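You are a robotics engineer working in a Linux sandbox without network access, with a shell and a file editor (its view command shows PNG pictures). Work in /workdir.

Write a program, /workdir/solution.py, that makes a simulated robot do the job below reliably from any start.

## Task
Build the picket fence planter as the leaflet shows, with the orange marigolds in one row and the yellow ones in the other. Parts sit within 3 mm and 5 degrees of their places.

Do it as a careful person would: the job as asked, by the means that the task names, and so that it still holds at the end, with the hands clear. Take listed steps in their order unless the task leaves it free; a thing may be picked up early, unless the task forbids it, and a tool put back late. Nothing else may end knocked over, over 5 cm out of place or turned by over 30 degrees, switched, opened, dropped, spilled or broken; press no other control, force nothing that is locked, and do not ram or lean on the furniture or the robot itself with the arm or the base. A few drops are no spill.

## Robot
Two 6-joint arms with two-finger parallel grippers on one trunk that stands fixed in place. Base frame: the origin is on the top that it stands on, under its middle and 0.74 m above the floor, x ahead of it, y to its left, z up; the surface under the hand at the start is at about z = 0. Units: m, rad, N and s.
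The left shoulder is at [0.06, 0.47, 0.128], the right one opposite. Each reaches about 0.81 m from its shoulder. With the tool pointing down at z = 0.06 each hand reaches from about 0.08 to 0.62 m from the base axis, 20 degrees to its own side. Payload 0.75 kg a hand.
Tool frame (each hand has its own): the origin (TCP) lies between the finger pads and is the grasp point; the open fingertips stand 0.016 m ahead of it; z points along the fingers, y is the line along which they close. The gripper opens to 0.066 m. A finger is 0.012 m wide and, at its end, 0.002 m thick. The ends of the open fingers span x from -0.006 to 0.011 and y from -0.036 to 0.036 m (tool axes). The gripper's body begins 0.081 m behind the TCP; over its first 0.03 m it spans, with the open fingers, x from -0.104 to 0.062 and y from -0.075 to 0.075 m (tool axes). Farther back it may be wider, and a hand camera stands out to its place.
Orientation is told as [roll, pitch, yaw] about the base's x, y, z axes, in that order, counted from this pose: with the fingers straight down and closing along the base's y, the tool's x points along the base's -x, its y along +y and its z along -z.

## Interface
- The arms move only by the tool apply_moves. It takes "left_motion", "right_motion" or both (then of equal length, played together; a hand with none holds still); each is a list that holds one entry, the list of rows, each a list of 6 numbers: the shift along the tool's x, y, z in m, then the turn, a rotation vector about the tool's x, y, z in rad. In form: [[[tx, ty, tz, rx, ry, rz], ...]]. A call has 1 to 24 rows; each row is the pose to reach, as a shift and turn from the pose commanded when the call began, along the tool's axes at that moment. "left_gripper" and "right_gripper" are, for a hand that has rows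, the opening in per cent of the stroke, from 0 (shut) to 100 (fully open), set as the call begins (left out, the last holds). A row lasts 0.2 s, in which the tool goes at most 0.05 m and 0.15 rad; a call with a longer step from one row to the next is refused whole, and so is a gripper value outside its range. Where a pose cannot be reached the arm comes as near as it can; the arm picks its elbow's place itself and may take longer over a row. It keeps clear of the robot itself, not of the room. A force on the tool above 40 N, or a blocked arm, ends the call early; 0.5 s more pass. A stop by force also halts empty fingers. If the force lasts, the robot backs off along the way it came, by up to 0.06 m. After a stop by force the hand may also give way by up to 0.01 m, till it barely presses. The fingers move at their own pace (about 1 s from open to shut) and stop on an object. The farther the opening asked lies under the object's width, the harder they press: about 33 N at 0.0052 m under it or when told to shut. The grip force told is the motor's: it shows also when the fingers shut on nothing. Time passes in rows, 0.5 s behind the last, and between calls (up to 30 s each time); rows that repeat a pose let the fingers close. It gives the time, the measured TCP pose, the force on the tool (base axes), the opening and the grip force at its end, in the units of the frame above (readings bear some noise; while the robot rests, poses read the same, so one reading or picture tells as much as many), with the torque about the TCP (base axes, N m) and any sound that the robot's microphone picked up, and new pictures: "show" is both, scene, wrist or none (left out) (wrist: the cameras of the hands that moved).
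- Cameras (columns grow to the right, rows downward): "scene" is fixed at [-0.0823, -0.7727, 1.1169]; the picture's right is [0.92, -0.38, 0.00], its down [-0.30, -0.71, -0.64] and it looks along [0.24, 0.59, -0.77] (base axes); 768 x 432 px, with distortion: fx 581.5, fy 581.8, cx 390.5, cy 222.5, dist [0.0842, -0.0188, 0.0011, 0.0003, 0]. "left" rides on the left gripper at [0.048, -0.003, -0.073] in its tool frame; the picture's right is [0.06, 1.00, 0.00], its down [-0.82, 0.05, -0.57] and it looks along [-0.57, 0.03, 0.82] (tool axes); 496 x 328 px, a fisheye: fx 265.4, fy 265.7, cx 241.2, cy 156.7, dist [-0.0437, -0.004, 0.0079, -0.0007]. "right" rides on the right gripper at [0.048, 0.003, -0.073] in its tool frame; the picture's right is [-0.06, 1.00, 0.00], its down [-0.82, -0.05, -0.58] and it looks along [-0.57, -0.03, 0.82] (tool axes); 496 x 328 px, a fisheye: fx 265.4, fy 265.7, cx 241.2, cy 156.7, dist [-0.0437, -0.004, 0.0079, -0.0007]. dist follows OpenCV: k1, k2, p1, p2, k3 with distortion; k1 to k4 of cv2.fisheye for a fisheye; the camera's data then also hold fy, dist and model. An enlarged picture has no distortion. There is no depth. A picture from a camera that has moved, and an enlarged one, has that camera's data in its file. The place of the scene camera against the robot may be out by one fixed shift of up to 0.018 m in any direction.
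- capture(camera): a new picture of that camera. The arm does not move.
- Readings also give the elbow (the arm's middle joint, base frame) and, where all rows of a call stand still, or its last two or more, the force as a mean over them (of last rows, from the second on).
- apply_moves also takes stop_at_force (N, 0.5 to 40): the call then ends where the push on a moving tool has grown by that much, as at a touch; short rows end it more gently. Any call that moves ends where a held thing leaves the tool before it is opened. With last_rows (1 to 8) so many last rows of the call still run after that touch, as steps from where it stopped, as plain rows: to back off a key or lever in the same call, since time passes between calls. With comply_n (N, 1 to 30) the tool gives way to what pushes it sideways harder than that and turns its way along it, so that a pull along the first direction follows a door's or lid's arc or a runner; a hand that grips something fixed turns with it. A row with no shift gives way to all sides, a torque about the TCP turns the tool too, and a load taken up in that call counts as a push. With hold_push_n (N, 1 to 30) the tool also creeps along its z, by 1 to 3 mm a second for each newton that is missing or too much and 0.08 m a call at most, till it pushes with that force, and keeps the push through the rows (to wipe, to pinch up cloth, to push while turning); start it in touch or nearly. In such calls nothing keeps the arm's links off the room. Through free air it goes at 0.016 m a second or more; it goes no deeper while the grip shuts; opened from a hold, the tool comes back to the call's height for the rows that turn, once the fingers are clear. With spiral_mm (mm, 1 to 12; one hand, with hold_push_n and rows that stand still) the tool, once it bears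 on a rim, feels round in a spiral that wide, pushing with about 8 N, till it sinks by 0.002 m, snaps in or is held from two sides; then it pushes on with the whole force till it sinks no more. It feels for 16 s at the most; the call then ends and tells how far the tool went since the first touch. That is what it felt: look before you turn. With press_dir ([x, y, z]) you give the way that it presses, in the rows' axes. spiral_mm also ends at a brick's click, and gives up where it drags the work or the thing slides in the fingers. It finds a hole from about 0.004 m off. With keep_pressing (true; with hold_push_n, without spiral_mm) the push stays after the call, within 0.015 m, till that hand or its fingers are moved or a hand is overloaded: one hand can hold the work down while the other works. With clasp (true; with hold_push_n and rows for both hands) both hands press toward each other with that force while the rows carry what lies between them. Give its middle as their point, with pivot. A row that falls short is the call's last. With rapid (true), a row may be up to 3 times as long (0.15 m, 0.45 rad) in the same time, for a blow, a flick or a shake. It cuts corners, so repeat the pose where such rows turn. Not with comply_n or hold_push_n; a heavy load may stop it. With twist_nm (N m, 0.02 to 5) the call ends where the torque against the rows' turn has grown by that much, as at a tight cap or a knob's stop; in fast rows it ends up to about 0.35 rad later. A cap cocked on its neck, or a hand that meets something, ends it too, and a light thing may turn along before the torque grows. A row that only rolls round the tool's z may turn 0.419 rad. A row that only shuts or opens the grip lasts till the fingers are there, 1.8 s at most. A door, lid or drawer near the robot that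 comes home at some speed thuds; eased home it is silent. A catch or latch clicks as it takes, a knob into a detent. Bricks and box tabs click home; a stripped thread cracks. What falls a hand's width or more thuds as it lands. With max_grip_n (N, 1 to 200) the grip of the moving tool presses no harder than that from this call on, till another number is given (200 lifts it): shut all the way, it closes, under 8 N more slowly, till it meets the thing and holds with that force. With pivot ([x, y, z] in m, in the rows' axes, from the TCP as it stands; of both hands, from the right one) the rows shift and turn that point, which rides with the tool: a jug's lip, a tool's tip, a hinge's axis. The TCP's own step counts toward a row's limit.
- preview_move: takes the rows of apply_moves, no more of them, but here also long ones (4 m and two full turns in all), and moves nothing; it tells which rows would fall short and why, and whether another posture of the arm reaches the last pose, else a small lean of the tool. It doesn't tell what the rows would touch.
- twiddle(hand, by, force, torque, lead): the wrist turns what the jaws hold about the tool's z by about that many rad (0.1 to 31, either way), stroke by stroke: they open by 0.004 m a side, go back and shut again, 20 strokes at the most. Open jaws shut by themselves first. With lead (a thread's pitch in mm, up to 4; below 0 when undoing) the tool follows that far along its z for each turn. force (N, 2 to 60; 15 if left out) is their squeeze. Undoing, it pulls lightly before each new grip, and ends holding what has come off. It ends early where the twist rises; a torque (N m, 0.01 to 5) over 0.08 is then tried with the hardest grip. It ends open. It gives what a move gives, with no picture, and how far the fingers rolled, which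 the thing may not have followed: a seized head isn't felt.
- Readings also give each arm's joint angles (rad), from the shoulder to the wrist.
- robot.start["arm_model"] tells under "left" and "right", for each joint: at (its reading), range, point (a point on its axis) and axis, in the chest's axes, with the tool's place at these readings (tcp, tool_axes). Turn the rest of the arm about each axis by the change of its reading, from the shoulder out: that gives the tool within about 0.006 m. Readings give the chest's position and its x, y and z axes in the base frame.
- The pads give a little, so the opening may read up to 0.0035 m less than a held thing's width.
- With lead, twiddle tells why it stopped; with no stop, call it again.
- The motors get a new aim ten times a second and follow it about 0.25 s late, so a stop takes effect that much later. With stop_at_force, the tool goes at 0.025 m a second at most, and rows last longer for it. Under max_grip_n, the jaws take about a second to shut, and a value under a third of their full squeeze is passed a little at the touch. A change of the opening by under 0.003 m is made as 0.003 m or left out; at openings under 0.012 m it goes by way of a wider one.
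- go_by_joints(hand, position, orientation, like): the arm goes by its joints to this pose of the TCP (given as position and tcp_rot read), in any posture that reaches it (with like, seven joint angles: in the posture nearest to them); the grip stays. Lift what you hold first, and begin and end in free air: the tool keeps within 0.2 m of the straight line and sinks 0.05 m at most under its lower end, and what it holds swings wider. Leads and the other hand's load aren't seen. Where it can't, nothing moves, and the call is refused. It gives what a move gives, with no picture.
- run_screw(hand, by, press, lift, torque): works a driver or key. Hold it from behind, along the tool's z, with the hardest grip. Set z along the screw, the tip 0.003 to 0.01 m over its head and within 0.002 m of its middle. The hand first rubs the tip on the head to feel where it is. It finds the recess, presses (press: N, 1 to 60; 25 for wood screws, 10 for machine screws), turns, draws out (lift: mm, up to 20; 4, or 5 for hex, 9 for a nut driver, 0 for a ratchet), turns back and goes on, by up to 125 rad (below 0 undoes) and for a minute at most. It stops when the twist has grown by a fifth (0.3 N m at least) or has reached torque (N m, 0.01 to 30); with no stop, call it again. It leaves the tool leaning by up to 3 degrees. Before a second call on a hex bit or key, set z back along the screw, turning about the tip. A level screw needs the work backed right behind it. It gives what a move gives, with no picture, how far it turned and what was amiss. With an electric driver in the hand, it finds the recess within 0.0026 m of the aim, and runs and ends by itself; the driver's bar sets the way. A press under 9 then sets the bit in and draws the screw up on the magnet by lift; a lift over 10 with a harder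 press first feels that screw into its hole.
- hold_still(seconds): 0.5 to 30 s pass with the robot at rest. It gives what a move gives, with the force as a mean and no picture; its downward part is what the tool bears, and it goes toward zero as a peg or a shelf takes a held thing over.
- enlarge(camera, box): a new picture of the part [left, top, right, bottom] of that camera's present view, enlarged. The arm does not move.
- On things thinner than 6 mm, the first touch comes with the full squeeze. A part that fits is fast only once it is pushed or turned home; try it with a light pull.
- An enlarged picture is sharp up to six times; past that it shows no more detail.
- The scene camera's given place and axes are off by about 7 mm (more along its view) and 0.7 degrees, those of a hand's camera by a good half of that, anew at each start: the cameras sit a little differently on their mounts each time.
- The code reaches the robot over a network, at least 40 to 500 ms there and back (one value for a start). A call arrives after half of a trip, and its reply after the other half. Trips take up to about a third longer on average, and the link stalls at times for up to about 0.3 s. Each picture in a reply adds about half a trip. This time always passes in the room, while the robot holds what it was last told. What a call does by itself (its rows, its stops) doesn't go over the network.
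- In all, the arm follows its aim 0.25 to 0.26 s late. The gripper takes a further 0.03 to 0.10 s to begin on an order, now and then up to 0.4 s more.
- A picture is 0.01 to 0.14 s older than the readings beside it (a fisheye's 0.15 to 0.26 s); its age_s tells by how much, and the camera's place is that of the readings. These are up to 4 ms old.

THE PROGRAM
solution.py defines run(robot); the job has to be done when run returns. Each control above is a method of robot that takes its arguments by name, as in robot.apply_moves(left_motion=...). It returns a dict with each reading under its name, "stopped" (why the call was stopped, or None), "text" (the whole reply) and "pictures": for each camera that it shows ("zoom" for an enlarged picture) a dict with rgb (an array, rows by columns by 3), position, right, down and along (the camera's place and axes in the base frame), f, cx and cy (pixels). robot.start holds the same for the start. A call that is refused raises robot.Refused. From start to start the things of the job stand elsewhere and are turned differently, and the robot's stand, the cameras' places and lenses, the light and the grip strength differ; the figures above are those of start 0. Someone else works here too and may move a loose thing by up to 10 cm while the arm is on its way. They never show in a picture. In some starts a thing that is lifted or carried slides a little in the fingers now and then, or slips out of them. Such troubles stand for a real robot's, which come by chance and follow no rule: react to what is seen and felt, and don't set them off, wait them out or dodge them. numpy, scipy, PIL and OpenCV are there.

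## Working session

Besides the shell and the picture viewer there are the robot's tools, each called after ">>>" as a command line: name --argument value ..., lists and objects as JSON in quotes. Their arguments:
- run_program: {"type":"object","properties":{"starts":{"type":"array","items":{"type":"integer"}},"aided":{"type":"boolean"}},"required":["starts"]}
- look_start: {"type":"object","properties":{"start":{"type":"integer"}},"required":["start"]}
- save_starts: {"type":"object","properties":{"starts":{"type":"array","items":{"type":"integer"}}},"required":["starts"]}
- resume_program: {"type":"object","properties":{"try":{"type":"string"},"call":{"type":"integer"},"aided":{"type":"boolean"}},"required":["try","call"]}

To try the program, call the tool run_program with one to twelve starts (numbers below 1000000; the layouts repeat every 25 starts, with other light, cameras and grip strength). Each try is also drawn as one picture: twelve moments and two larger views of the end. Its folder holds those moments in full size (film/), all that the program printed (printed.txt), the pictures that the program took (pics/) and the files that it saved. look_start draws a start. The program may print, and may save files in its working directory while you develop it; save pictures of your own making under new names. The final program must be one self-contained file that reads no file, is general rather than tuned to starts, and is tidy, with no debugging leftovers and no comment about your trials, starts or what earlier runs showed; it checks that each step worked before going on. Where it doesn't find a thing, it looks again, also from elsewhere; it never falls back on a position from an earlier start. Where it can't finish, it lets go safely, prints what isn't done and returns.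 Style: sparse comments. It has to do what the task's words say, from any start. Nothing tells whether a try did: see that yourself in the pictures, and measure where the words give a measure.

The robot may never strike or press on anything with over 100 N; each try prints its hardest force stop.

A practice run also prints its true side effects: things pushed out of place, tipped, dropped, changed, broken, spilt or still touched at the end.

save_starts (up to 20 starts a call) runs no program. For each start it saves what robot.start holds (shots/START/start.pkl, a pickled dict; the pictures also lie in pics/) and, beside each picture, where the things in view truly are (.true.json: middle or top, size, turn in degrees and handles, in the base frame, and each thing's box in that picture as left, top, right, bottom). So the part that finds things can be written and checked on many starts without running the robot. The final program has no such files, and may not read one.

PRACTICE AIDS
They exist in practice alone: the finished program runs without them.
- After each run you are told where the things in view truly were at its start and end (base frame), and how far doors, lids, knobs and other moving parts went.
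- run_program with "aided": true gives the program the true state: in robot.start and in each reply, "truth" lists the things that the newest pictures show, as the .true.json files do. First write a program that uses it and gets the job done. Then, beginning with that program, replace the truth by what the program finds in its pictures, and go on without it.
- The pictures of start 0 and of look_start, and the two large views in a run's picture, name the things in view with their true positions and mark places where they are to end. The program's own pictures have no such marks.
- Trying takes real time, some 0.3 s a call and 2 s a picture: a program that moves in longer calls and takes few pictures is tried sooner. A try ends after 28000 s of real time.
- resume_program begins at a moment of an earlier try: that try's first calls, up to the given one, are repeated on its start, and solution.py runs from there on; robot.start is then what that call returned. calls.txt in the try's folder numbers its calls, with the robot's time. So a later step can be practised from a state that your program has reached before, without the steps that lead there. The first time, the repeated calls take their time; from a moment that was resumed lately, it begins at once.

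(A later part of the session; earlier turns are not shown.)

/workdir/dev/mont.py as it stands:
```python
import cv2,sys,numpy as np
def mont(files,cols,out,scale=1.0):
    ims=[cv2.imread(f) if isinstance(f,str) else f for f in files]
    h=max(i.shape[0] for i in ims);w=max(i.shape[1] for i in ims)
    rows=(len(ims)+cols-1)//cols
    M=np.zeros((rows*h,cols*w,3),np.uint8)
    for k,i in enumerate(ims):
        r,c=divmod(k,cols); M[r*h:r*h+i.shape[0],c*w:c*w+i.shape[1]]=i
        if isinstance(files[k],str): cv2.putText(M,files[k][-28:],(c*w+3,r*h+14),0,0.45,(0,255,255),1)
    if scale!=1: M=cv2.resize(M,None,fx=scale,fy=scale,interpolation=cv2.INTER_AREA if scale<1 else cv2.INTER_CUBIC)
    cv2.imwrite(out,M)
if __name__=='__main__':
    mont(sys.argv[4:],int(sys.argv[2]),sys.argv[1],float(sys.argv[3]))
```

```bash
cd /workdir && sed -n 515,545p runs/030_start140/dbg.txt | cut -c1-220; echo ...; sed -n 580,600p runs/030_start140/dbg.txt | cut -c1-220; cat src/f_motion.py
```

```text
1090 c644      steer settle z 96.4 [ 0.3  0.3 -1.5] [  2. -10.  13.  -5.  -6.  13.] [-6.  4.] [19. 11.  5.  7.]
1094 c646   mark base sh 0.66 n 437 [ 0.5 -1.   0.4 -3.   0.6 -0. ] 
1103 c649   mark base sh 0.71 n 505 [-0.5  0.6  0.1 -0.7 -0.4  0.7] 
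1103 c649   measure_load yellow marigold OK sh 0.87 n 100 last 0.85/37 tries 2 [1.3 0.2 1.8 3.8 0.6 2.6] fit047.jpg
1104 c650      steer glide z 88.7 [-0.7 -1.8 -1.2] [ 3. -9. 10. -4. -5. 13.] [12. -0.] [19. 11.  5.  6.]
1105 c651      steer glide z 80.3 [-0.1 -0.8  1.1] [  3. -11.   4.  -3.  -5.  14.] [20.  0.] [19. 13.  5.  6.]
1106 c652      steer glide z 72.0 [0.7 0.3 1.4] [ 3. -9.  0. -2. -3. 12.] [16.  6.] [19. 14.  5.  6.]
1107 c653      steer glide z 63.7 [ 0.  -0.7  0.7] [ 4. -9. -4. -2. -2. 10.] [19.  8.] [19. 15.  5.  7.]
1108 c654      steer glide z 55.4 [-0.6  0.7  0.7] [ 3. -9. -4. -3. -3. 11.] [18.  5.] [19. 16.  5.  7.]
1108 c655   mark base sh 0.72 n 469 [ 0.   0.3  0.2 -0.2 -0.7  0.1] 
1108 c655   measure_load yellow marigold OK sh 0.46 n 208 last 0.83/27 tries 9 [ 0.1 -0.2 -0.1 -3.6 -3.7  0.4] fit048.jpg
1109 c656      steer settle z 51.4 [-0.5  0.6  1.2] [ 2. -8. -4. -3. -4. 13.] [16.  7.] [19. 16.  5.  7.]
1110 c657      steer settle z 51.4 [-0.4  0.8  0.6] [ 2. -9. -3. -3. -4. 13.] [14. -2.] [19. 16.  5.  7.]
1110 c658      steer settle z 51.4 [-0.5  0.8  0.2] [ 0. -8. -7. -4. -3. 11.] [12.  1.] [19. 16.  5.  7.]
1111 c659      steer settle z 51.4 [-0.2  1.6  0.9] [-1. -6. -5. -4. -3.  8.] [ 7. -6.] [19. 16.  6.  7.]
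1112 c660      steer settle z 51.4 [-0.2  0.8  0.7] [-2. -8. -2. -5. -2.  9.] [7. 3.] [19. 16.  6.  7.]
1113 c661      steer settle z 51.4 [0.1 0.4 0.5] [-2. -5.  1. -5. -2. 11.] [-0.  2.] [19. 16.  6.  7.]
1114 c662      steer settle z 49.4 [-0.2 -0.4  0.4] [-2. -1. -1. -5. -1. 11.] [6. 4.] [19. 16.  6.  6.]
1114 c663      steer insert z 46.4 [-0.1 -1.  -2.6] [-1. -1. -1. -5. -1. 13.] [11. -6.] [19. 16.  6.  6.]
1115 c664      steer insert z 42.4 [ 0.2 -1.1 -0.7] [-1. -4. -2. -4. -2. 13.] [4. 6.] [19. 16.  6.  6.]
1116 c665      steer insert z 34.4 [-0.2 -1.1 -2.4] [-0. -8. -2. -2. -4. 13.] [21.  5.] [19. 16.  6.  6.]
1117 c666      steer insert z 28.4 [-0.2 -0.5  0.3] [  0. -10.   0.  -2.  -8.  14.] [18.  6.] [19. 16.  6.  6.]
1118 c668 jaws -> right gap 20.0 cpu 0.0
1119 c669      steer glide z 92.3 [ 1.5 -0.1  0.3] [ 2. -8.  1. -2. -5. 12.] [12. -5.] [19. 16.  6.  6.]
1120 c670      steer glide z 95.7 [ 1.3  0.2 -1.2] [ 4. -8. -1. -2. -1.  8.] [16. -4.] [19. 16.  6.  6.]
1121 c671      steer glide z 99.1 [-0.1  1.1 -0.3] [ 3. -7.  2. -1.  0.  8.] [11. -6.] [19. 16.  6.  6.]
1122 c672      steer glide z 102.6 [-0.7  0.5 -1.1] [ 4. -3.  0. -2.  3.  6.] [ 9. -6.] [19. 16.  6.  6.]
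1123 c673      steer glide z 106.0 [-1.1  0.1 -3.3] [ 4. -4. -4. -5.  4.  7.] [14. -2.] [19. 16.  6.  6.]
1124 c674 !! None ['right hand out of reach, approached as far as the arm can: row 1 (row 1: the arm would meet the other arm; short by 0.009 m and 0.017 rad)']
1124 c674 TROUBLE the right arm stopped: out of reach ['park', 'reach', 'travel', 'follow', 'play']
1125 c675 !! None ['right hand out of reach, approached as far as the arm can: row 1 (row 1: the arm would meet the other arm; short by 0.011 m and 0.035 rad)']
...
1144 c692 TROUBLE the right arm stopped: out of reach ['park', 'reach', 'travel', 'follow', 'play']
1145 c693 !! None ['right hand out of reach, approached as far as the arm can: row 1 (row 1: the arm would meet the other arm; short by 0.011 m and 0.035 rad)']
1145 c693 TROUBLE the right arm stopped: out of reach ['park', 'reach', 'travel', 'follow', 'play']
1146 c694 !! None ['right hand out of reach, approached as far as the arm can: row 1 (row 1: the arm would meet the other arm; short by 0.011 m and 0.035 rad)']
1146 c694 TROUBLE the right arm stopped: out of reach ['park', 'reach', 'travel', 'follow', 'play']
1158 c697 pick -> left yellow marigold cost 0.76 tip[ 5.  0. 62.] z[ 0.94  0.   -0.34] x[-0.3  0.  -0.9] w5 at [342. 132.   1.] cpu 2.1
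1168 c701   locate yellow marigold OK sh 0.90 n 240 last 0.93/118 tries 2 [-3.8 -3.9 -5.3 43.4 26.1  2.6] fit049.jpg
1168 c701 pick -> left yellow marigold cost 0.78 tip[ 5.  0. 62.] z[ 0.94  0.   -0.34] x[-0.3  0.  -0.9] w5 at [346. 126.   4.] cpu 1.5
1173 c703   locate yellow marigold OK sh 0.87 n 348 last 0.82/108 tries 2 [ 0.1 -0.1  0.   0.2  0.2 -0. ] fit050.jpg
1175 c704 jaws -> left gap 18.2 cpu 0.0
1176 c705      steer settle z 36.5 [-1.8  1.4  1.5] [ -0.  -1.   6.  -2. -18.   4.] [12.  5.] [20. 13.  9.  7.]
1177 c706      steer settle z 36.5 [-0.7 -0.5  0.8] [  0.   2.   4.  -1. -18.   3.] [10. -6.] [20. 13.  9.  7.]
1178 c707      steer glide z 26.7 [0.  0.3 0.4] [ -0.   3.   3.  -2. -19.   4.] [12.  7.] [20. 13.  9.  7.]
1179 c708      steer glide z 16.9 [-0.9 -0.5  1.5] [  1.   5.   2.  -4. -22.   6.] [13.  7.] [20. 13.  9.  7.]
1180 c709      steer glide z 7.2 [ 0.3 -0.1  0.5] [  1.   7.   2.  -6. -22.   9.] [12.  7.] [20. 13.  9.  7.]
1183 c711 jaws -> left gap 2.9 cpu 0.0
1184 c712      steer glide z 14.0 [ 1.2 -1.9  0.6] [  1.   7.   6.  -3. -21.   5.] [-25. -12.] [20. 13.  9.  7.]
1185 c713      steer glide z 24.0 [ 0.  -1.4  0.3] [  0.   5.   7.   1. -19.   1.] [-20.  -8.] [20. 13.  9.  7.]
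1186 c714      steer glide z 34.0 [ 0.5  1.2 -0.5] [ -1.   7.   3.  -0. -15.   1.] [-21.  -8.] [20. 13.  9.  7.]
1187 c715      steer glide z 44.0 [ 1.7 -0.3 -0. ] [ -1.   8.   4.  -1. -12.   2.] [-22. -10.] [20. 13.  9.  7.]
1188 c716      steer glide z 54.0 [-0.6  0.3 -0.5] [ -1.   6.   4.   0. -11.  -2.] [-18.  -9.] [20. 13.  9.  7.]


# ---------------------------------------------------------------- free space

FAR = 30 * MM
LEVERS = vec(0.6, 0.6, 0.45, 0.2, 0.25, 0.12)
UNSEEN = Shape([slab(1000, 1000, (-10, 150)), stack(((460, 1000), 1000, 0), ((580, 1000), 1000, 280))])
WALL = Shape([slab((0, 500), 1000, (0, 1500))])


class Room:
    """The obstacles as one arm meets them."""

    def __init__(self, scene, arm, skip=(), alone=False, coming=()):
        self.arm = arm
        bodies = [(t.kind.hull, t.pose) for t in scene.things if t.known and t not in skip and t.parent is not arm]
        bodies += [*coming, (POLE, pose()), arm.bodies()[0]] + scene.other(arm).bodies()[:1 if alone else 4]
        if scene.leaflet.known:
            bodies.append((WALL, pose((scene.leaflet.pose[0, 3] + 0.11) * EX)))
        else:
            bodies.append((UNSEEN, pose()))
        self.bodies = [(shape, inv(T)) for shape, T in bodies]

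    def around(self, points, berth=0.0, floor=0.0):
        """The distance from the points to the nearest obstacle, up to FAR."""
        berth = np.broadcast_to(berth, len(points))
        room = min(FAR, (points[:, 2] - berth).min() - floor)
        middle = (points.min(axis=0) + points.max(axis=0)) / 2
        radius = norm(points - middle, axis=1).max() + berth.max()
        for shape, back in self.bodies:
            centre = place(back, middle)
            if room > 0 and norm(centre - np.clip(centre, shape.low, shape.high)) < radius + room:
                local = place(back, points)
                near = np.all(np.maximum(shape.low - local, local - shape.high) < (room + berth)[:, None], axis=1)
                if near.any():
                    room = min(room, (shape.distance(local[near]) - berth[near]).min())
        return room

    def hand(self, T, gap, floor=0.0):
        points, berth = hand_skin(round(gap / MM))
        return self.around(place(T, points), berth, floor)

    def forearm(self, q):
        _, _, forearm, tool = self.arm.limbs(q)
        own = FOREARM.distance(place(inv(forearm) @ tool, np.vstack([PALM[0], PALM[3]]) * MM)).min()
        return min(self.around(place(forearm, FOREARM.skin(30 * MM)), 5 * MM), 3 * own)

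    def clearances(self, q):
        """The room around the hand, the forearm and the load."""
        arm, T = self.arm, self.arm.tool(q)
        load = self.around(place(T @ arm.load.local, arm.load.kind.hull.skin(8 * MM))) if arm.load else FAR
        return vec(self.hand(T, arm.gap), self.forearm(q), load)

    def posture(self, q):
        return self.clearances(q).min()

    def route(self, goal, effort):
        """Corners of a free way through joint space, or None."""
        arm, start = self.arm, self.arm.q
        ends = [(q, self.clearances(q) - 2 * MM) for q in (start, goal)]
        least_ease = min(0, arm.ease(start) - 0.02)

        def length(a, b):
            return norm((b - a) * LEVERS)

        def roomy(q, berth):
            eased = np.minimum(*(room + 0.1 * length(q, end) for end, room in ends))
            return np.all(self.clearances(q) > np.minimum(berth, eased))

        def free(a, b, berth=22 * MM):
            line = rng.permutation(np.linspace(a, b, 2 + int(length(a, b) / (14 * MM)))[1:])
            return all(arm.ease(q) > least_ease for q in line) and all(roomy(q, berth) for q in line)

        for lift in np.outer((0, 0.15, 0.3, 0.5), np.eye(6)[1]):
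            for vias in ([start - lift], [goal - lift], [start - lift, goal - lift]) if lift.any() else [[]]:
                if all(free(a, b) for a, b in zip([start] + vias, vias + [goal])):
                    return vias + [goal]
        trees = [[[start]], [[goal]]]
        for attempt in range(effort):
            trees.reverse()
            tight = (vec(22, 15, 20) if attempt < 500 else vec(16, 12, 15)) * MM
            aim = rng.choice([start, goal, (start + goal) / 2]) + rng.normal(size=6) * 0.5 + vec(0, -0.4, 0.1, 0, 0, 0)
            path = min(trees[0], key=lambda p: length(p[-1], aim))
            path = path[:rng.integers(len(path)) + 1] if rng.random() < 0.3 else path
            q = path[-1] + (aim - path[-1]) * min(1, rng.uniform(0.02, 0.2) / length(path[-1], aim))
            if free(path[-1], q, tight):
                trees[0].append(path + [q])
                rest = min(trees[1], key=lambda p: length(p[-1], q))
                if free(q, rest[-1], tight):
                    corners = (path + [q] + rest[::-1])[::1 if path[0] is start else -1]
                    for k in range(len(corners) - 2, 0, -1):
                        if free(corners[k - 1], corners[k + 1]):
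                            del corners[k]
                    return corners[1:]
        return None


def gaze(arm, eye, target, radius, roll, aside):
    """The tool pose that shows a ball around the target as far above the fingertips as it can."""
    ahead, up = unit(target - eye), np.clip(0.6 - radius / norm(target - eye), 0.08, 0.3)
    return pose(eye, frame(ahead, cross(EZ, ahead)) @ rot(EZ * roll) @ rot(EY * aside) @ rot(EX * -up)) @ inv(arm.eye)


def vantages(scene, arm, groups, skip, earlier, distance):
    """Postures that have each group of points in sight, at an angle to the earlier looks; best first."""
    groups = [group[::1 + len(group) // 50] for group in groups]
    points, room = np.vstack(groups), Room(scene, arm)
    weights = np.concatenate([np.full(len(group), weight / len(group)) for group, weight in zip(groups, (3, 2))])
    target, radius = (points.min(axis=0) + points.max(axis=0)) / 2, 0.4 * norm(np.ptp(points, axis=0))
    blockers = [(shape, T, 3 * MM) for shape, T, *_ in scene.blockers(skip) + scene.other(arm).bodies()]
    before = [unit((look.arm.tool(look.q) @ look.arm.eye)[:3, 3] - target) for look in earlier]
    extents, axes = np.linalg.eigh(np.cov(groups[0].T) + MM ** 2 * np.eye(3))
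    options = []
    for yaw, rise, stretch in itertools.product(np.arange(24) * PI / 12, np.arange(20, 86, 13) * DEG, (0.8, 1, 1.25, 1.6)):
        out = heading(yaw) * np.cos(rise) + EZ * np.sin(rise)
        eye = target + out * distance * stretch
        postures = (arm.solve(gaze(arm, eye, target, radius, roll, aside), 0.12)
                    for roll, aside in ((0, 0), (0.7, 0), (-0.7, 0), (0, 0.4), (0, -0.4), (1.5, 0), (-1.5, 0)))
        q = next((q for q in postures if q is not None), None) if norm(eye - arm.chain.shoulder) < 0.73 else None
        if q is not None:
            tool = arm.tool(q)
            seen = in_sight(Sight(arm.lens, tool @ arm.eye, [(fingers_shape(66), tool, MM)] + blockers), points)
            fresh = min([np.arccos(np.clip(out @ b, -1, 1)) for b in before] + [1.0])
            along = (out @ axes) ** 2
            broadside = np.sqrt(1 - along @ extents / extents.sum()) + 2 * min(np.sqrt(along @ (extents[0] / extents)), 0.5)
            merit = weights @ seen + 1.5 * fresh + broadside - abs(np.log(stretch)) - 0.05 * norm(q - arm.q)
            options.append((merit + rng.normal() * 0.05, q))
    options.sort(key=lambda option: -option[0])
    return (q for _, q in options if room.posture(q) > 25 * MM)
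```

```bash
cd /workdir && cat src/h_job.py
```

```text
# ---------------------------------------------------------------- the job

MOST_ATTEMPTS, MOST_NUDGES = 24, 10
OVERVIEW = [(0.30, 0.47, 0.30, 0, -10), (0.44, 0.40, 0.31, 0, 0), (0.42, 0.34, 0.32, 95, -10), (0.40, 0.20, 0.32, 10, 0),
            (0.35, 0.16, 0.33, 75, 10), (0.24, 0.18, 0.33, 40, 0), (0.18, 0.08, 0.30, 15, 0), (0.08, 0.18, 0.32, 10, -15),
            (0.16, 0.24, 0.33, 100, 0), (0.24, 0.38, 0.31, 60, -10)]


class Observer:
    """Moves the hands to look, and keeps the scene up to date."""

    def __init__(self, robot):
        self.scene, self.calibrated = Scene(robot), False

    def reach(self, arm, q, effort=60):
        route = None if q is None else Room(self.scene, arm).route(q, effort)
        if route:
            arm.travel(route)
        return bool(route)

    def go(self, arm, q):
        if not self.reach(arm, q, 1000):
            raise Trouble(f"the {arm.name} arm finds no way")

    def park(self, arm):
        """Takes an arm to its own side, after the other one if that is in the way."""
        other = self.scene.other(arm)
        q, other_q = (a.solve(pose((0.3, a.side * 0.47, 0.28), DOWN)) for a in (arm, other))
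        if np.abs(q - arm.q).max() > 0.1 and not self.reach(arm, q):
            self.reach(other, other_q, 300)
            self.go(arm, q)

    def open(self, arm):
        if arm.gap < STROKE - 3 * MM:
            arm.jaws(STROKE)

    def view(self, arm, groups, skip, earlier, distance=0.24, zoom=True):
        """Goes to a good place for it and looks at the groups of points."""
        self.open(arm)
        if not any(self.reach(arm, q) for q in itertools.islice(vantages(self.scene, arm, groups, skip, earlier, distance), 8)):
            raise Trouble(f"the {arm.name} arm finds no place to look from")
        return self.scene.look(arm, np.vstack(groups) if zoom else None)

    def views(self, arm, thing, count, distance):
        looks = []
        for _ in range(count):
            looks.append(self.view(arm, [thing.features()], [thing], looks, distance))
        return looks

    def overview(self, arm, stray):
        looks = []
        for station in OVERVIEW:
            for attempt in range(6):
                x, y, z, yaw, pitch = station + rng.normal(size=5) * (0.025, 0.03, 0.015, 20, 6) * (stray or attempt > 0)
                q = arm.solve(pose((x, arm.side * y, z), rot(EZ * -arm.side * yaw * DEG) @ rot(EY * -pitch * DEG) @ DOWN))
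                if q is not None and Room(self.scene, arm).posture(q) > 22 * MM and self.reach(arm, q):
                    looks.append(self.scene.look(arm))
                    break
        self.park(arm)
        return looks

    def find_fingers(self, arm):
        tips, fits = Fingertips(arm.gap), []
        for attempt in range(5):
            if attempt:
                self.reach(arm, arm.solve(pose((0.3, arm.side * 0.45, 0.26), rot(EZ * rng.uniform(-1.2, 1.2)) @ DOWN)))
            sight = Sight(arm.picture(place(arm.pose, tips.points * (1, 0.8, 1))), arm.eye, ())
            fits.append(fit_edges([sight], tips, pose(), (4 * MM, 0.004), 12 * MM))
            best = max(fits, key=lambda fit: fit.share)
            if best.share > 0.7 - 0.07 * attempt:
                arm.eye = inv(best.pose) @ arm.eye
                arm.calibrate(arm.errors)
                return
        raise Trouble(f"the {arm.name} camera does not show the fingers")

    def landmark(self, look, thing, slack=1.0):
        """Finds a thing on the table in one picture; returns the camera's pose in the thing's frame."""
        scene, corners = self.scene, thing.kind.hull.corners
        sight = scene.sight(look, [thing])
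        fit = fit_edges([sight], thing.kind.shape, thing.pose, slack * vec(3 * MM, 3 * MM, MM, 0.005, 0.005, 0.025), slack * 8 * MM)
        fit = fit_edges([sight], thing.kind.shape, fit.pose, (2 * MM, 0.01), 0)
        if fit.share < 0.42 or fit.count < 100:
            return None
        if slack == 1 and norm(place(fit.pose, corners) - place(thing.pose, corners), axis=1).max() > 1.2 * MM:
            thing.put(level(fit.pose))
        scene.mark(look, thing, fit)
        scene.adjust()
        return inv(fit.pose) @ sight.camera

    def calibrate(self):
        scene, looks = self.scene, []
        for arm in scene.arms:
            self.park(arm)
        stray, scene.marks = scene.leaflet.known, []
        scene.block.forget()
        for arm in scene.arms:
            self.find_fingers(arm)
        for arm in scene.arms:
            for look in self.overview(arm, stray):
                scene.spot_block(look)
                looks.append(look)
        self.take_stock(looks)
        if not (scene.block.known and scene.base.known and scene.marks):
            raise Trouble("the base or the stem block is not found")
        for arm, holder in zip(scene.arms, scene.holders):
            for thing, count, slack in ((scene.block, 3, 3), (scene.base, 3, 2), (holder, 2, 2)):
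                earlier = []
                for _ in range(count * thing.known):
                    earlier.append(self.view(arm, [thing.points(25 * MM)], [thing], earlier))
                    if not (thing is scene.block and scene.spot_block(earlier[-1])):
                        self.landmark(earlier[-1], thing, slack)
            self.park(arm)
        agreed = [(mark.arm, mark.spot) for mark, trust in zip(scene.marks, scene.adjust()) if trust > 0.2]
        if not all((arm, thing.parent) in agreed for arm in scene.arms for thing in (scene.block, scene.base)):
            raise Trouble("the two cameras do not agree on where the base and the stem block are")
        self.take_stock(looks)
        self.calibrated = True

    def find(self, thing, survey):
        scene = self.scene
        if thing not in scene.panels:
            survey.find(thing)
        if thing in scene.parts and not thing.known and thing.last is not None:
            Survey(scene, survey.looks, scene.white_things()).find_fallen(thing)

    def take_stock(self, looks):
        scene = self.scene
        survey = Survey(scene, looks)
        loose = [t for t in scene.things if not isinstance(t.parent, (Thing, Arm))]
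        for thing in loose:
            thing.forget()
        for thing in loose:
            if thing not in scene.flowers:
                self.find(thing, survey)
            if not thing.known and thing not in scene.parts and thing.last is not None:
                thing.put(thing.last)
        for kind in (ORANGE, YELLOW):
            survey.find_flowers(kind, 0.15)

    def search(self):
        """Looks for what is lost: around where it was, and then all over the table."""
        scene = self.scene
        free = [arm for arm in scene.arms if not arm.load]
        for thing in scene.things:
            if thing.parent is None and thing.last is not None:
                middle = place(thing.last, thing.kind.hull.middle) * (1, 1, 0)
                area, looks = middle + 0.1 * circle(12) + 0.03 * EZ, []
                arm = min(free, key=lambda a: norm(a.chain.shoulder - middle))
                self.park(scene.other(arm))
                for _ in range(4):
                    looks.append(self.view(arm, [area], [], looks, 0.3, zoom=False))
                if thing in scene.flowers:
                    Survey(scene, looks).find_flowers(thing.kind, 0.4)
                else:
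                    self.find(thing, Survey(scene, looks))
        if not all(thing.known for thing in (scene.base, *scene.parts)) and len(free) == 2:
            for arm in free:
                self.park(arm)
                self.open(arm)
            self.take_stock([look for arm in free for look in self.overview(arm, True)])

    def refit(self, part, sights, spread, pivot, tries=8, sag=0.0):
        """The part's pose near where it is thought to be, or up to sag below that; else None."""
        guess, fits, back = part.pose, [], inv(part.pose @ pivot)
        shape = part.kind.shape.gripped if part.parent in self.scene.arms else part.kind.shape

        def merit(fit):
            return (fit.share - 0.012 * norm(untwist(back @ fit.pose @ pivot) / spread)) * fit.count ** 0.3

        for attempt in range(tries):
            fits.append(fit_edges(sights, shape, guess, spread, 12 * MM, pivot))
            best = max(fits, key=merit)
            if attempt and best.share > 0.62:
                break
            guess = part.pose @ pivot @ twist(rng.normal(size=6) * spread * min(1 + attempt, 2.5)) @ inv(pivot)
            if sag and attempt % 3 == 1:
                guess = shifted(part.pose, -sag * (0.618 * (attempt // 3 + 1) % 1) * EZ)
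        if part in self.scene.panels:
            fits += [fit_edges(sights, shape, best.pose @ pose(x * EX), spread, 0, pivot) for x in (PICKET_PITCH, -PICKET_PITCH)]
            best = max(fits, key=merit)
        latest = fit_edges(sights[-1:], shape, best.pose, (0.4 * MM, 0.004), 0)
        return best.pose if best.count > 50 and min(best.share, latest.share if latest.count > 30 else 1) > 0.38 else None

    def locate(self, part, looks):
        flower, upright = part in self.scene.flowers, part.pose[2, 2] > 0.999
        spread = vec(3 * MM, 3 * MM, MM, 0.02, 0.005, 0.02) if upright and not flower else np.repeat([3 * MM, 0.04], 3)
        T = self.refit(part, [self.scene.sight(look, [part]) for look in looks], spread, pose(part.kind.hull.middle))
        if T is None:
            in_holder = part.parent in self.scene.holders
            (part.parent if in_holder and self.landmark(looks[-1], part.parent) is None else part).forget()
            raise Trouble(f"the {part.kind.name} is not where it was")
        if flower:
            T = pose(T[:3, 3], swing(part.pose[:3, 2], T[:3, 2]) @ part.pose[:3, :3])
        part.put(T, part.parent if isinstance(part.parent, Thing) else None)

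    def watch(self, arm, parts, looks, move=True):
        """Adds a look at the parts and the base to looks, with the camera's pose in the base's frame."""
        scene, earlier = self.scene, [look for look, _ in looks]
        groups = [np.vstack([part.features() for part in parts]), scene.base.points(20 * MM)]
        for attempt in range(3):
            earlier.append(self.view(arm, groups, [*parts, scene.base], earlier, 0.26) if move or attempt
                           else scene.look(arm, np.vstack(groups)))
            anchor = self.landmark(earlier[-1], scene.base)
            if anchor is not None:
                looks.append((earlier[-1], anchor))
                return
        scene.base.forget()
        raise Trouble("the base is not where it was")

    def measure_load(self, holder, looks, slack=1.0):
        """Refits a held part to looks, each given with the camera's pose in the base's frame, or None."""
        scene, part, sights = self.scene, holder.load, []
        for look, anchor in looks:
            sight = scene.sight(look, [part], None if anchor is None else scene.base.pose @ anchor)
            sights.append(sight._replace(camera=holder.pose @ inv(holder.tool(look.other_q)) @ sight.camera))
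        spread = slack * vec(3 * MM, 1.5 * MM, 3 * MM, 0.02, 0.08, 0.02)
        T = self.refit(part, sights, spread, inv(part.local), int(24 * slack), slack * 25 * MM)
        if T is None:
            raise Trouble(f"the {part.kind.name} is not seen in the hand")
        part.put(T, holder)

    def check(self, watcher, placed, move=False):
        """Measures where parts, each given with its seat, have come to rest."""
        scene, looks = self.scene, []
        self.park(scene.other(watcher))
        self.watch(watcher, [part for part, _ in placed], looks, move)
        for _ in range(3):
            self.watch(watcher, [part for part, _ in placed], looks)
            unseen = []
            for part, seat in placed:
                sights = [scene.sight(look, [part], scene.base.pose @ anchor) for look, anchor in looks]
                T = self.refit(part, sights, vec(0.7 * MM, 0.7 * MM, 6 * MM, 0.03, 0.03, 0.01), pose(20 * MM * EZ))
                if T is None:
                    unseen.append(part)
                else:
                    part.put(T, seat.parent)
            placed = [(part, seat) for part, seat in placed if part in unseen or not sits(part, seat)]
            if not placed:
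                return
        for part in unseen:
            part.forget()
        raise Trouble(f"the {placed[0][0].kind.name} does not sit in its place")


class Builder(Observer):
    """Takes the parts and puts them in, step by step."""

    def __init__(self, robot):
        super().__init__(robot)
        base, home, slot = self.scene.base, [(-MM, 0)], (POST - PLATE, POST + 15 * MM)
        self.steps = [(BLOCK, [Seat(base, pose(PLATE * EZ), 3 * MM, POST + 10 * MM, home)]),
                      (LONG, [Seat(base, flat(0, y * MM, 0, PLATE), *slot, home) for y in (42, -42)]),
                      (SHORT, [Seat(base, flat(x * MM, 0, PI / 2, PLATE), *slot, home) for x in (87, -87)])]
        self.planting = Planting(self.scene)

    def close_on(self, arm, part, grip, turn):
        T = part.pose @ turn @ grip.pose
        if abs(arm.gap - grip.opening) > 3 * MM:
            arm.jaws(grip.opening)
        arm.approach(T)
        arm.jaws(0, grip.force)
        if not arm.holds(grip):
            arm.jaws(grip.opening)
            raise Trouble(f"the fingers missed the {part.kind.name}")
        slide = untwist(inv(arm.pose) @ T) * (1, 0, 1, 0, 1, 0)
        part.put(arm.pose @ twist(slide) @ inv(grip.pose), arm)
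        arm.load, arm.grip, arm.setbacks = part, grip, 0

    def let_go(self, arm):
        arm.relax()
        arm.jaws(arm.grip.loose)
        arm.load = None
        arm.withdraw(backed(arm.pose, BACK_OFF))

    def pick_up(self, pick, seats):
        scene, part = self.scene, pick.part
        self.park(scene.other(pick.arm))
        looks = self.views(pick.arm, part, 2, 0.2)
        self.locate(part, looks)
        if any(sits(part, seat) for seat in seats):
            return
        pick = Planner(scene, part.kind, seats, skip=[part]).pick([part])
        if pick is None:
            raise Trouble(f"there is no way to take the {part.kind.name}")
        arm = pick.arm
        part.tried.append((arm, pick.grip))
        self.park(scene.other(arm))
        self.go(arm, arm.solve(backed(part.pose @ pick.turn @ pick.grip.pose, BACK_OFF)))
        self.locate(part, looks + [scene.look(arm, part.points())])
        lift = POST if part.parent in (scene.base, scene.block) else BACK_OFF
        self.close_on(arm, part, pick.grip, pick.turn)
        arm.withdraw(shifted(arm.pose, lift * EZ))

    def hand_over(self, giver, meeting):
        scene, part, taker = self.scene, giver.load, self.scene.other(giver)
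        part.tried.append((taker, meeting.grip))
        self.park(taker)
        self.go(giver, meeting.q)
        giver.relax()
        looks = [(look, None) for look in self.views(taker, part, 2, 0.2)]
        self.measure_load(giver, looks)
        self.go(taker, taker.solve(backed(part.pose @ meeting.turn @ meeting.grip.pose, BACK_OFF)))
        self.measure_load(giver, looks + [(scene.look(taker, part.points()), None)], 0.4)
        self.close_on(taker, part, meeting.grip, meeting.turn)
        taker.haven = None
        self.let_go(giver)
        self.park(giver)

    def set_down(self, arm):
        scene, part = self.scene, arm.load
        self.park(scene.other(arm))
        for seat in itertools.islice(clear_seats(scene, arm), 60):
            placing = Planner(scene, part.kind, [seat]).placing(arm, arm.grip._replace(pose=inv(part.local)))
            if placing.cost < 1.5:
                T = seat.parent.pose @ placing.local @ inv(part.local)
                if T[2, 2] < -0.6 and self.reach(arm, arm.solve(shifted(T, seat.hover * EZ))):
                    arm.glide(shifted(T, placing.stop * EZ), 8 * MM)
                    part.put(seat.parent.pose @ placing.local)
                    self.let_go(arm)
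                    return
        raise Trouble(f"there is no place to lay the {part.kind.name} down")

    def insert(self, arm, placing):
        scene, part, seat, watcher, looks = self.scene, arm.load, placing.seat, self.scene.other(arm), []

        def above(height):
            return shifted(seat.parent.pose @ placing.local, height * EZ) @ inv(part.local)

        self.park(watcher)
        self.go(arm, arm.solve(above(seat.hover)))
        arm.settle(above(seat.hover), tries=2)
        for _ in range(2):
            self.watch(watcher, [part], looks)
        self.measure_load(arm, looks)
        arm.glide(above(seat.entry + 7 * MM), 10 * MM)
        self.watch(watcher, [part], looks, move=False)
        self.measure_load(arm, looks, 0.4)
        feet, height = place(part.local, part.kind.hull.feet), seat.entry + MM
        arm.settle(above(height + 2 * MM), feet, 0.7 * MM, 12)
        arm.settle(above(height), feet, 0.7 * MM, 3)
        arm.settle(above(height), feet, 1.6 * MM, 4)
        while height > placing.stop:
            height = max(placing.stop, height - np.clip(seat.entry + 2 * MM - height, 3 * MM, 8 * MM))
            arm.steer(above(height), free=False)
            lag = arm.miss(above(height), feet)[:, 2].mean()
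            at_mouth = height + lag > seat.entry - 5 * MM
            if lag > (7 if at_mouth else 11 if arm.presses else 25) * MM:
                arm.glide(above(seat.hover), start=above(height + lag), free=False)
                raise Trouble(f"the {part.kind.name} does not go in")
        for push in (0, 4, 10, 18):
            if arm.miss(above(height), feet)[:, 2].mean() > 2.5 * MM and not arm.presses:
                arm.steer(above(height - push * MM), free=False)
        part.put(seat.parent.pose @ placing.local, seat.parent)
        self.let_go(arm)
        scene.base.put(scene.base.pose)
        self.check(watcher, [(part, seat)])

    def deliver(self, arm, seats):
        part = arm.load
        planner, held = Planner(self.scene, part.kind, seats), arm.grip._replace(pose=inv(part.local))
        best = planner.placing(arm, held)
        for more in range(2):
            if best.cost > (more + 1) * (HAND_OVER + 1):
                best = min(best, planner.hand_over(arm, held, more), key=lambda way: way.cost)
        if best.cost == np.inf:
            self.set_down(arm)
        elif isinstance(best, Meeting):
            self.hand_over(arm, best)
        else:
            self.insert(arm, best)

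    def nudge(self, nudge):
        scene, arm, flower = self.scene, nudge.arm, nudge.flower
        self.park(scene.other(arm))
        self.open(arm)
        self.go(arm, arm.solve(backed(nudge.pose, BACK_OFF)))
        sight = scene.sight(scene.look(arm, flower.features()), [flower])
        fit = fit_edges([sight], flower.kind.shape, flower.pose, (MM, 1e-4), 3 * MM)
        if fit.share < 0.35:
            raise Trouble(f"the {flower.kind.name} is not where it was")
        T = shifted(nudge.pose, nudge.way * (nudge.way @ (fit.pose - flower.pose)[:3, 3]))
        arm.approach(T)
        beyond = JAW_PLAY + arm.miss(T, FINGERTIP * EZ) @ nudge.way
        arm.jaws(2 * (PETAL_REACH + max(beyond, 0)), FEATHER)
        arm.jaws(STROKE)
        arm.withdraw(backed(arm.pose, BACK_OFF))

    def finish(self):
        """Rights the tall flowers that lean too far, and looks the planter over."""
        scene, placed = self.scene, list(self.placed().items())
        tall = [(part, seat) for part, seat in placed if part.kind is ORANGE]
        watcher = min(scene.arms, key=lambda arm: norm(arm.chain.shoulder - scene.base.pose[:3, 3]))
        self.check(watcher, tall, move=True)
        for _ in range(MOST_NUDGES):
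            options = [nudge for pair in tall if cornered(*pair) for nudge in nudges(scene, *pair)]
            if not options:
                break
            nudge = min(options, key=lambda n: n.cost)
            self.nudge(nudge)
            self.check(nudge.arm, tall, move=True)
        if any(cornered(*pair) for pair in tall):
            print("Not done: an orange marigold still leans in its hole")
        self.check(watcher, [pair for pair in placed if scene.block not in pair], move=True)

    def placed(self):
        """The parts that sit in their places, each with its seat."""
        steps = self.steps + [(kind, self.planting.seats) for kind in Planting.KINDS]
        return {part: seat for kind, seats in steps for seat in seats for part in self.scene.parts
                if part.kind is kind and part.known and seat.parent.known and sits(part, seat)}

    def loose(self, *kinds):
        placed = self.placed()
        return [part for kind in kinds for part in self.scene.parts if part.kind is kind and part.known and part not in placed]

    def due(self):
        """The kind of part that the leaflet asks for next and its seats; None when all is built."""
        for kind, seats in self.steps:
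            empty = [seat for seat in seats
                     if not any(part.kind is kind and part.known and sits(part, seat) for part in self.scene.parts)]
            if empty:
                return kind, empty
        return self.planting.next()

    def in_the_way(self):
        """Flowers that lie where the planter will stand, or that it would shut in."""
        scene = self.scene
        coming = [(shape, scene.base.pose) for shape in (FENCE, BLOOMS)]
        for flower in self.loose(ORANGE, YELLOW):
            planner = Planner(scene, flower.kind, coming=coming)
            if (FENCE.distance(place(inv(scene.base.pose), flower.points(3 * MM))).min() < 3 * MM
                    or not any(pick.cost < 2 for arm in scene.arms for pick in planner.picks(flower, arm))
                    and norm(flower.points().mean(axis=0) - scene.base.pose[:3, 3]) < 0.2):
                yield flower

    def move_aside(self, flowers):
        """Lays the first of the flowers that can be taken on a free part of the table."""
        for flower in flowers:
            pick = Planner(self.scene, flower.kind).pick([flower])
            if pick:
                self.pick_up(pick, ())
                self.set_down(flower.parent)
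                return True
        return False

    def advance(self):
        """Does the next piece of work; tells whether there was any."""
        scene = self.scene
        if not (scene.base.known and scene.block.known):
            raise Trouble("the base or the stem block is not found")
        for part, seat in self.placed().items():
            if part.parent not in scene.arms:
                part.put(part.pose, seat.parent)
        if self.due() is None:
            self.finish()
            return False
        kind, seats = self.due()
        holder = next((arm for arm in scene.arms if arm.load), None)
        if holder and holder.load.kind is kind and holder.setbacks % 5 < 4:
            self.deliver(holder, seats)
        elif holder:
            self.set_down(holder)
        elif not (kind is BLOCK and self.move_aside(self.in_the_way())):
            self.fetch(kind, seats)
        return True

    def fetch(self, kind, seats):
        parts = self.loose(kind)
        if not parts:
            raise Trouble(f"no {kind.name} is found")
        pick = Planner(self.scene, kind, seats, skip=parts).pick(parts)
        if pick:
            self.pick_up(pick, seats)
        elif not self.move_aside(flower for flower in self.loose(ORANGE, YELLOW) for part in parts
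                                 if kind.hull.distance(place(inv(part.pose), flower.points())).min() < 40 * MM):
            parts[0].forget()
            raise Trouble(f"there is no way to take the {kind.name}")

    def recover(self):
        """Brings the hands into free air, finds out what they still hold and looks for what is lost."""
        scene = self.scene
        for arm in scene.arms:
            if arm.load and arm.load.parent is not arm:
                self.let_go(arm)
            elif arm.load:
                arm.setbacks += 1
                arm.jaws(0, arm.grip.force)
                if not arm.holds(arm.grip) and arm.gap < 2 * MM:
                    arm.load.forget()
                    arm.load = None
        for arm in sorted(scene.arms, key=lambda a: a.load is not None):
            haven, arm.haven = arm.haven, None
            if haven is not None and norm(haven[:3, 3] - arm.pose[:3, 3]) > 8 * MM:
                arm.glide(haven, free=False)
            if arm.adrift:
                self.park(arm)
                arm.realign()
        if not self.calibrated:
            self.calibrate()
        if not all(thing.known for thing in (scene.base, *scene.parts)):
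            self.search()

    def build(self):
        """Works on till the planter stands, or till one part has taken too many attempts."""
        attempts, most_placed, troubled = 0, 0, True
        while attempts < MOST_ATTEMPTS:
            try:
                if troubled:
                    self.recover()
                troubled = False
                if not self.advance():
                    return True
            except Trouble as trouble:
                print("Setback:", trouble)
                troubled = True
            attempts += 1
            if len(self.placed()) > most_placed:
                attempts, most_placed = 0, len(self.placed())
        return False

    def leave(self):
        for work, arm in itertools.product((self.set_down, self.park), self.scene.arms):
            try:
                if arm.load or work == self.park:
                    work(arm)
            except Trouble as trouble:
                print("Not done:", trouble)


def run(robot):
    builder = Builder(robot)
    if not builder.build():
        missing = [part.kind.name for part in builder.scene.parts if part not in builder.placed()]
        print("Not done:", "still to be put in: " + ", ".join(missing) if missing else "the last look over the planter")
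    builder.leave()
```

```bash
cd /workdir && sed -n 670,700p runs/030_start140/calls.txt | cut -c1-200; cat dev/st.py | head -60; ls runs/030_start140 | head -20; cat dev/pv.py
```

```text
670 1120.3 s apply_moves
671 1121.3 s apply_moves
672 1122.2 s apply_moves
673 1123.2 s apply_moves
674 1124.3 s apply_moves
675 1125.4 s apply_moves
676 1126.3 s apply_moves
677 1127.6 s apply_moves
678 1128.8 s apply_moves
679 1129.8 s apply_moves
680 1130.9 s apply_moves
681 1132.1 s apply_moves
682 1133.2 s apply_moves
683 1134.2 s apply_moves
684 1135.4 s apply_moves
685 1136.5 s apply_moves
686 1137.5 s apply_moves
687 1138.5 s apply_moves
688 1139.5 s apply_moves
689 1140.4 s apply_moves
690 1141.5 s apply_moves
691 1142.5 s apply_moves
692 1143.9 s apply_moves
693 1145.0 s apply_moves
694 1146.2 s apply_moves
695 1151.9 s apply_moves
696 1156.8 s apply_moves
697 1157.5 s go_by_joints
698 1163.4 s apply_moves
699 1163.5 s enlarge
700 1168.1 s apply_moves
from lib import *
from lay import truth
from sv1 import Fake
def restore(d,name='state.pkl',R=None):
    sc=Scene(R or Fake(d));S=pickle.load(open(d+'/'+name,'rb'))
    for a,(e,eye) in zip(sc.arms,S['arms']): a.eye=eye;a.calibrate(e)
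    for t,T in zip(sc.things,S['things']):
        if T is not None: t.put(T,t.parent if isinstance(t.parent,Thing) and t.parent.known else None)
        else: t.parent=None
    for a,(q,gap,load,grip) in zip(sc.arms,S.get('q',[])):
        a.q,a.gap=q,gap
        if load is not None: a.load=sc.things[load];a.grip=Grip(*grip);a.load.put(a.load.pose,a)
    return sc
def check(sc,T):
    o=[];P=[];Q=[]
    for t in sc.things:
        key={'base':'planter base','long panel':'long fence panel','short panel':'short fence panel','carton':'stock carton'}.get(t.kind.name,t.kind.name)
        c=(t.kind.hull.low+t.kind.hull.high)/2
        C=[u for u in T if u['name']==key or ('mari' in key and 'mari' in u['name'] and abs(u['size'][2]-2*c[2])<.01)]
        if not t.known: print(key,'NONE',end='; ');continue
        if C: p=place(t.pose,c);P.append(p);Q.append(min((u['centre'] for u in C),key=lambda u:norm(p-u)));o.append(key[:2])
    P,Q=np.array(P),np.array(Q)
    f=least_squares(lambda x:(place(flat(*x),P)-Q).ravel(),np.zeros(3),loss='soft_l1',f_scale=.001)
    return ' '.join('%s%.0f'%(k,e*1000) for k,e in zip(o,norm(f.fun.reshape(-1,3),axis=1)))
if __name__=='__main__':
    for d in sorted(glob.glob('/workdir/runs/%s_start*'%sys.argv[1])):
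        s=int(d.split('start')[1]);print(s,end=' ')
        if os.path.exists(d+'/state.pkl'): print(check(restore(d),truth(s%25)))
        else: print('no state')
calls.txt
dbg.txt
end.pkl
film
film.png
fit001.jpg
fit002.jpg
fit003.jpg
fit004.jpg
fit005.jpg
fit006.jpg
fit007.jpg
fit008.jpg
fit009.jpg
fit010.jpg
fit011.jpg
fit012.jpg
fit013.jpg
fit014.jpg
fit015.jpg
import sys,glob,cv2,os
from mont import mont
d,t0,t1=sys.argv[1],float(sys.argv[2]),float(sys.argv[3]);S=int(sys.argv[4]) if len(sys.argv)>4 else 300
d='/workdir/runs/'+d
C=[l.split() for l in open(d+'/calls.txt')];C=[c for c in C if c[3] in('enlarge','capture')]
P=sorted((f for f in glob.glob(d+'/pics/*.png') if not os.path.basename(f).startswith('000')),key=lambda f:int(os.path.basename(f).split('_')[0]))
print(len(C),len(P));I=[]
for c,f in zip(C,P):
    if t0<=float(c[1])<=t1:
        i=cv2.imread(f);i=cv2.resize(i,(S,int(S*i.shape[0]/i.shape[1])),interpolation=cv2.INTER_AREA);cv2.putText(i,'c%s %ss'%(c[0],c[1]),(3,14),0,.45,(0,255,255),1);I.append(i)
mont(I,1500//S,'/workdir/pics/pv.png')
```

```bash
cd /workdir && grep -h "would meet\|would" runs/0[12]*_start*/dbg.txt | sed 's/^[0-9]* c[0-9]* //' | cut -c1-140 | sed 's/short by.*//' | sort | uniq -c | sort -rn | head; grep -l "would meet" runs/*/dbg.txt; grep -n "ARM_FOOT\|UPPER_ARM\|FOREARM\|PALM\|def hand_shape" -A3 src/c_parts.py | head -70
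```

```text
runs/030_start140/dbg.txt
78:PALM = [slab((-25, 20), 76, (-106, -77)), slab((18, 60), 13, (-103, -72)), slab((-43, 27), 31, (-225, -95)),
79-        slab((-120, -40), 25, (-150, -100))]
80:FOREARM = Shape([slab(33, 38, (-35, 320))])
81:UPPER_ARM = Shape([slab(55, 50, (0, 330))])
82:ARM_FOOT = Shape([slab((-130, 105), 105, (0, 25)), slab((-130, 65), 65, (0, 165))])
83-POLE = Shape([turned([(0, 52), (55, 52)]), stack((32, 32, 55), ((-260, 0), 45, 620))])
84-
85-
--
92:def hand_shape(gap_mm):
93:    return Shape(finger_solids(gap_mm) + PALM)
94-
95-
96-@cache
--
100:    skins = [Shape(part).skin(step * MM) for part, step in ((solids[:2], 3.5), (solids[2:], 8), (PALM, 13))]
101-    return np.vstack(skins), np.repeat(vec(0, 2, 5) * MM, [len(skin) for skin in skins])
102-
103-
```

```bash
cd /workdir && cat dev/peek.py; cat dev/hooks.py | head -80; cat dev/x3.py
```

```text
def run(robot):
    s=robot.start
    for a in ('left','right'): print(a,s[a+'_position'],s[a+'_tcp_rot'],s[a+'_finger_gap'],s[a+'_wrist_force'])
    robot.enlarge(camera='right',box=[100,0,400,300]); robot.enlarge(camera='left',box=[100,0,400,300])


# ================================================================ development hooks
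import pickle, time, traceback, sys
np.set_printoptions(precision=2, suppress=True, linewidth=200)
_LOG = open('dbg.txt', 'w'); _S = dict(t=0, n=0, pic=0, b=None)
def dbg(*a):
    print('%4.0f c%d' % (_S['t'], _S['n']), *a, file=_LOG, flush=True)
class Rec:
    def __init__(s, robot):
        s.r = robot; s.start = robot.start; s.Refused = robot.Refused; s.f = open('log.pkl', 'wb'); s.put('start', {}, robot.start)
    def put(s, n, k, r):
        r = dict(r); r.pop('text', None); r['pictures'] = {c: {a: b for a, b in p.items() if a != 'rgb'} for c, p in r.get('pictures', {}).items()}
        pickle.dump((n, k, r), s.f); s.f.flush()
    def __getattr__(s, n):
        def f(**k):
            r = getattr(s.r, n)(**k); _S['n'] += 1; _S['t'] = r.get('t', _S['t'])
            snd = [l for l in r.get('text', '').splitlines() if any(w in l.lower() for w in ('sound', 'heard', 'leant', 'out of reach', 'touch', 'slip', 'slid'))]
            if snd or r.get('stopped'): dbg('!!', r.get('stopped'), snd)
            s.put(n, k, r); return r
        return f
def _draw(s, items):
    im = np.ascontiguousarray(s.view.smooth[..., ::-1].astype(np.uint8))
    for k, (sh, T) in enumerate(items):
        for p in edge_frames(s, sh, T)[0]:
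            cv2.circle(im, tuple(int(round(c)) for c in p * 16), 8, [(0, 0, 255), (0, 255, 255)][k % 2], -1, cv2.LINE_AA, 4)
    return im
_NAMES = {k.shape: k.name for k in globals().values() if isinstance(k, Kind)}
_fit = fit_edges
def fit_edges(sights, shape, guess, spread, reach=6 * MM, *kw):
    f = _fit(sights, shape, guess, spread, reach, *kw); who = sys._getframe(1).f_code.co_name; tag = ''
    _S.setdefault('fits', []).append(f)
    if who == 'landmark' and not reach:
        if f.share < .5: tag = _save(sights, shape, f.pose)
        dbg('  mark', _NAMES.get(shape, '?'), 'sh %.2f n %d' % (f.share, f.count), (untwist(inv(_S['g']) @ f.pose) * 1000).round(1), tag)
    if who == 'find_fingers': dbg('  fingers %.2f' % f.share)
    _S['g'] = guess
    return f
def _save(sights, shape, T):
    _S['pic'] += 1; tag = 'fit%03d.jpg' % _S['pic']; ims = [_draw(s, [(shape, T)]) for s in sights]
    cv2.imwrite(tag, np.hstack([np.pad(i, ((0, 496 - min(496, i.shape[0])), (0, 0), (0, 0)))[:496] for i in ims])); return tag
_RF = open('refits.pkl', 'wb'); _vi = View.__init__
def _v(s, *a): _vi(s, *a); s.id = _S['n']
View.__init__ = _v
_refit = Observer.refit
def refit(s, part, sights, *a, **k):
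    pickle.dump(dict(n=_S['n'], who=sys._getframe(1).f_code.co_name, kind=part.kind.name, pose=part.pose, a=a, k=k, S=[(x.view.id, x.view.cast, x.camera, [(b.planes, T, g) for b, T, g in x.blockers]) for x in sights]), _RF); _RF.flush()
    _S['fits'] = []; r = _refit(s, part, sights, *a, **k); F = _S['fits']; b = next(f for f in F if f.pose is _S['g'])
    dbg('  ' + sys._getframe(1).f_code.co_name, part.kind.name, 'OK' if r is not None else 'BAD', 'sh %.2f n %d last %.2f/%d tries %d' % (b.share, b.count, F[-1].share, F[-1].count, len(F) - 1), (untwist(inv(part.pose) @ b.pose) * 1000).round(1), _save(sights, part.kind.shape.gripped if part.parent in s.scene.arms else part.kind.shape, b.pose))
    return r
Observer.refit = refit
def _spy(cls, name, before=None, after=None):
    old = getattr(cls, name)
    def new(*a, **k):
        if before: dbg(name, before(*a, **k))
        t = time.process_time(); r = old(*a, **k)
        if after: dbg(name, '->', after(r, *a), 'cpu %.1f' % (time.process_time() - t))
        return r
    new.__name__ = name; setattr(cls, name, new)
def _g(g): return 'tip%s z%s x%s w%.0f' % ((place(g.pose, FINGERTIP * EZ) * 1000).round(), g.pose[:3, 2].round(2), g.pose[:3, 0].round(1), g.width * 1000)
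_spy(Planner, 'pick', after=lambda r, *a: r and '%s %s cost %.2f %s at %s' % (r.arm.name, r.part.kind.name, r.cost, _g(r.grip), (r.part.pose[:3, 3] * 1000).round()))
_spy(Builder, 'insert', before=lambda s, a, p: '%s cost %.2f stop %.0f at %s' % (a.name, p.cost, p.stop * 1000, (p.local[:3, 3] * 1000).round()))
_spy(Builder, 'hand_over', before=lambda s, a, m: '%s cost %.2f %s' % (a.name, m.cost, _g(m.grip)))
_spy(Observer, 'check', after=lambda r, s, w, p, *a: 'SEATED ' + (p[0][0].kind.name if len(p) == 1 else 'ALL'))
_spy(Builder, 'set_down', after=lambda r, *a: '')
_spy(Observer, 'search', before=lambda s: [t.kind.name for t in s.scene.things if not t.known])
_spy(Arm, 'jaws', after=lambda r, a, *x: '%s gap %.1f' % (a.name, a.gap * 1000))
def _f(r, s, t, *x): return '%s sh %s %s' % (t.kind.name, np.sort([f.share for f in _S.pop('fits', [])[-12:]])[::-1][:3], ((t.pose[:3, 3] * 1000).round(), t.pose[:3, 2]) if t.known else None)
def _c0(f):
    def g(*a): _S['fits'] = []; return f(*a)
    return g
for _n in ('find', 'find_fallen'): setattr(Survey, _n, _c0(getattr(Survey, _n))); _spy(Survey, _n, after=_f)
Survey.find_flowers = _c0(Survey.find_flowers); _spy(Survey, 'find_flowers', after=lambda r, *a: np.array([f.share for f in _S['fits']]))
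_steer = Arm.steer
def steer(a, T, *x, **k):
    _steer(a, T, *x, **k); P = place(a.load.local, [(0, 0, 0)]) if a.load else [FINGERTIP * EZ]
    dbg('     steer', sys._getframe(1).f_code.co_name, 'z %.1f' % (place(T, P)[0, 2] * 1000), (a.miss(T, P)[0] * 1000).round(1), (a.trim * 1000).round(), (a.windup[1:3] * 1000).round(), (a.friction[:, 1:3].T.ravel() * 1000).round())
Arm.steer = steer
_tr = Trouble.__init__
def _ti(s, *a):
def _tru(s):
    T=s.scene.robot.capture(camera='scene').get('truth',[]) if 'truth' in s.scene.robot.start else []
    for a in ('left','right')*bool(T): T=T+s.scene.robot.capture(camera=a).get('truth',[])
    b=[t for t in T if t['name']=='stem block']
    if not b: return
    B=nearest(flat(*b[0]['centre'][:2],b[0]['yaw']*DEG),HALF_TURNS,s.scene.block.pose);o={}
    for t in T:
        if 'mari' in t['name'] and t['tilt']<20 and t['size'][2]>.12:
            p=place(inv(B),t['centre']);k=int(np.argmin([norm((p-h)[:2]) for h in HOLES]))
            o[k]='%d%s%s'%(k,((p-HOLES[k])[:2]*1000).round(1),t['tilt'])
    return ' '.join(v for k,v in sorted(o.items()))
def _hole(s,f): return int(np.argmin([norm((place(inv(s.scene.block.pose),f.pose[:3,3])-h)[:2]) for h in HOLES]))
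_ck=Observer.check
def _ck2(s,w,placed,move=False):
    _ck(s,w,placed,move)
    if move: dbg('LEAN' if len(placed)==3 else 'FINAL',' '.join(sorted('%d%s'%(_hole(s,f),(head_offset(f,q)*1000).round(1)) for f,q in placed if f.kind is ORANGE)),'true',_tru(s))
Observer.check=_ck2
_nd=Builder.nudge
def _nd2(s,n):
    _S['fits']=[];P=n.flower.pose;_nd(s,n);ft=_S['fits'][0]
    dbg('NUDGE',_hole(s,n.flower),n.arm.name,'cost %.1f way'%n.cost,(n.way@s.scene.block.pose[:3,:3])[:2].round(1),'slant %.2f'%n.pose[2,1],'shift %.1f'%(1000*n.way@(ft.pose-P)[:3,3]))
Builder.nudge=_nd2
```

```bash
cd /workdir && grep -h FINAL runs/030_start*/dbg.txt | cut -c1-200 | head -60
```

```text
1541 c887 FINAL 3[-6.   1.4] 4[-5.9 -0.8] 5[-6.1  1.3] true None
1404 c818 FINAL 3[6.  0.2] 4[5.5 0.4] 5[-5.6 -0.3] true None
1608 c868 FINAL 0[4.9 1.2] 1[ 0.  -6.1] 2[5.3 1.8] true None
1549 c808 FINAL 0[ 5.2 -1.5] 1[4.7 1.2] 2[-6.7  0.7] true None
1721 c920 FINAL 0[ 5.5 -2.1] 1[5.3 0.3] 2[ 6.3 -2. ] true None
1545 c869 FINAL 0[ 5.5 -1.1] 1[-5.2  0. ] 2[ 5.6 -2.6] true None
1477 c834 FINAL 0[-6.2 -0.9] 1[5.4 0.1] 2[ 5.8 -1.1] true None
1773 c1032 FINAL 3[-4.8  0.1] 4[-5.6  0.3] 5[-5.9 -0.3] true None
1532 c934 FINAL 3[5.3 0. ] 4[4.9 0. ] 5[-6.3  0.3] true None
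1561 c858 FINAL 0[5.1 0.8] 1[5.6 1.7] 2[5.5 1.3] true None
1646 c944 FINAL 3[5.1 1. ] 4[ 6.1 -0.7] 5[-6.2  0.3] true None
1950 c967 FINAL 0[-6.6  0. ] 1[-5.5 -1. ] 2[-6.4  1.9] true None
```

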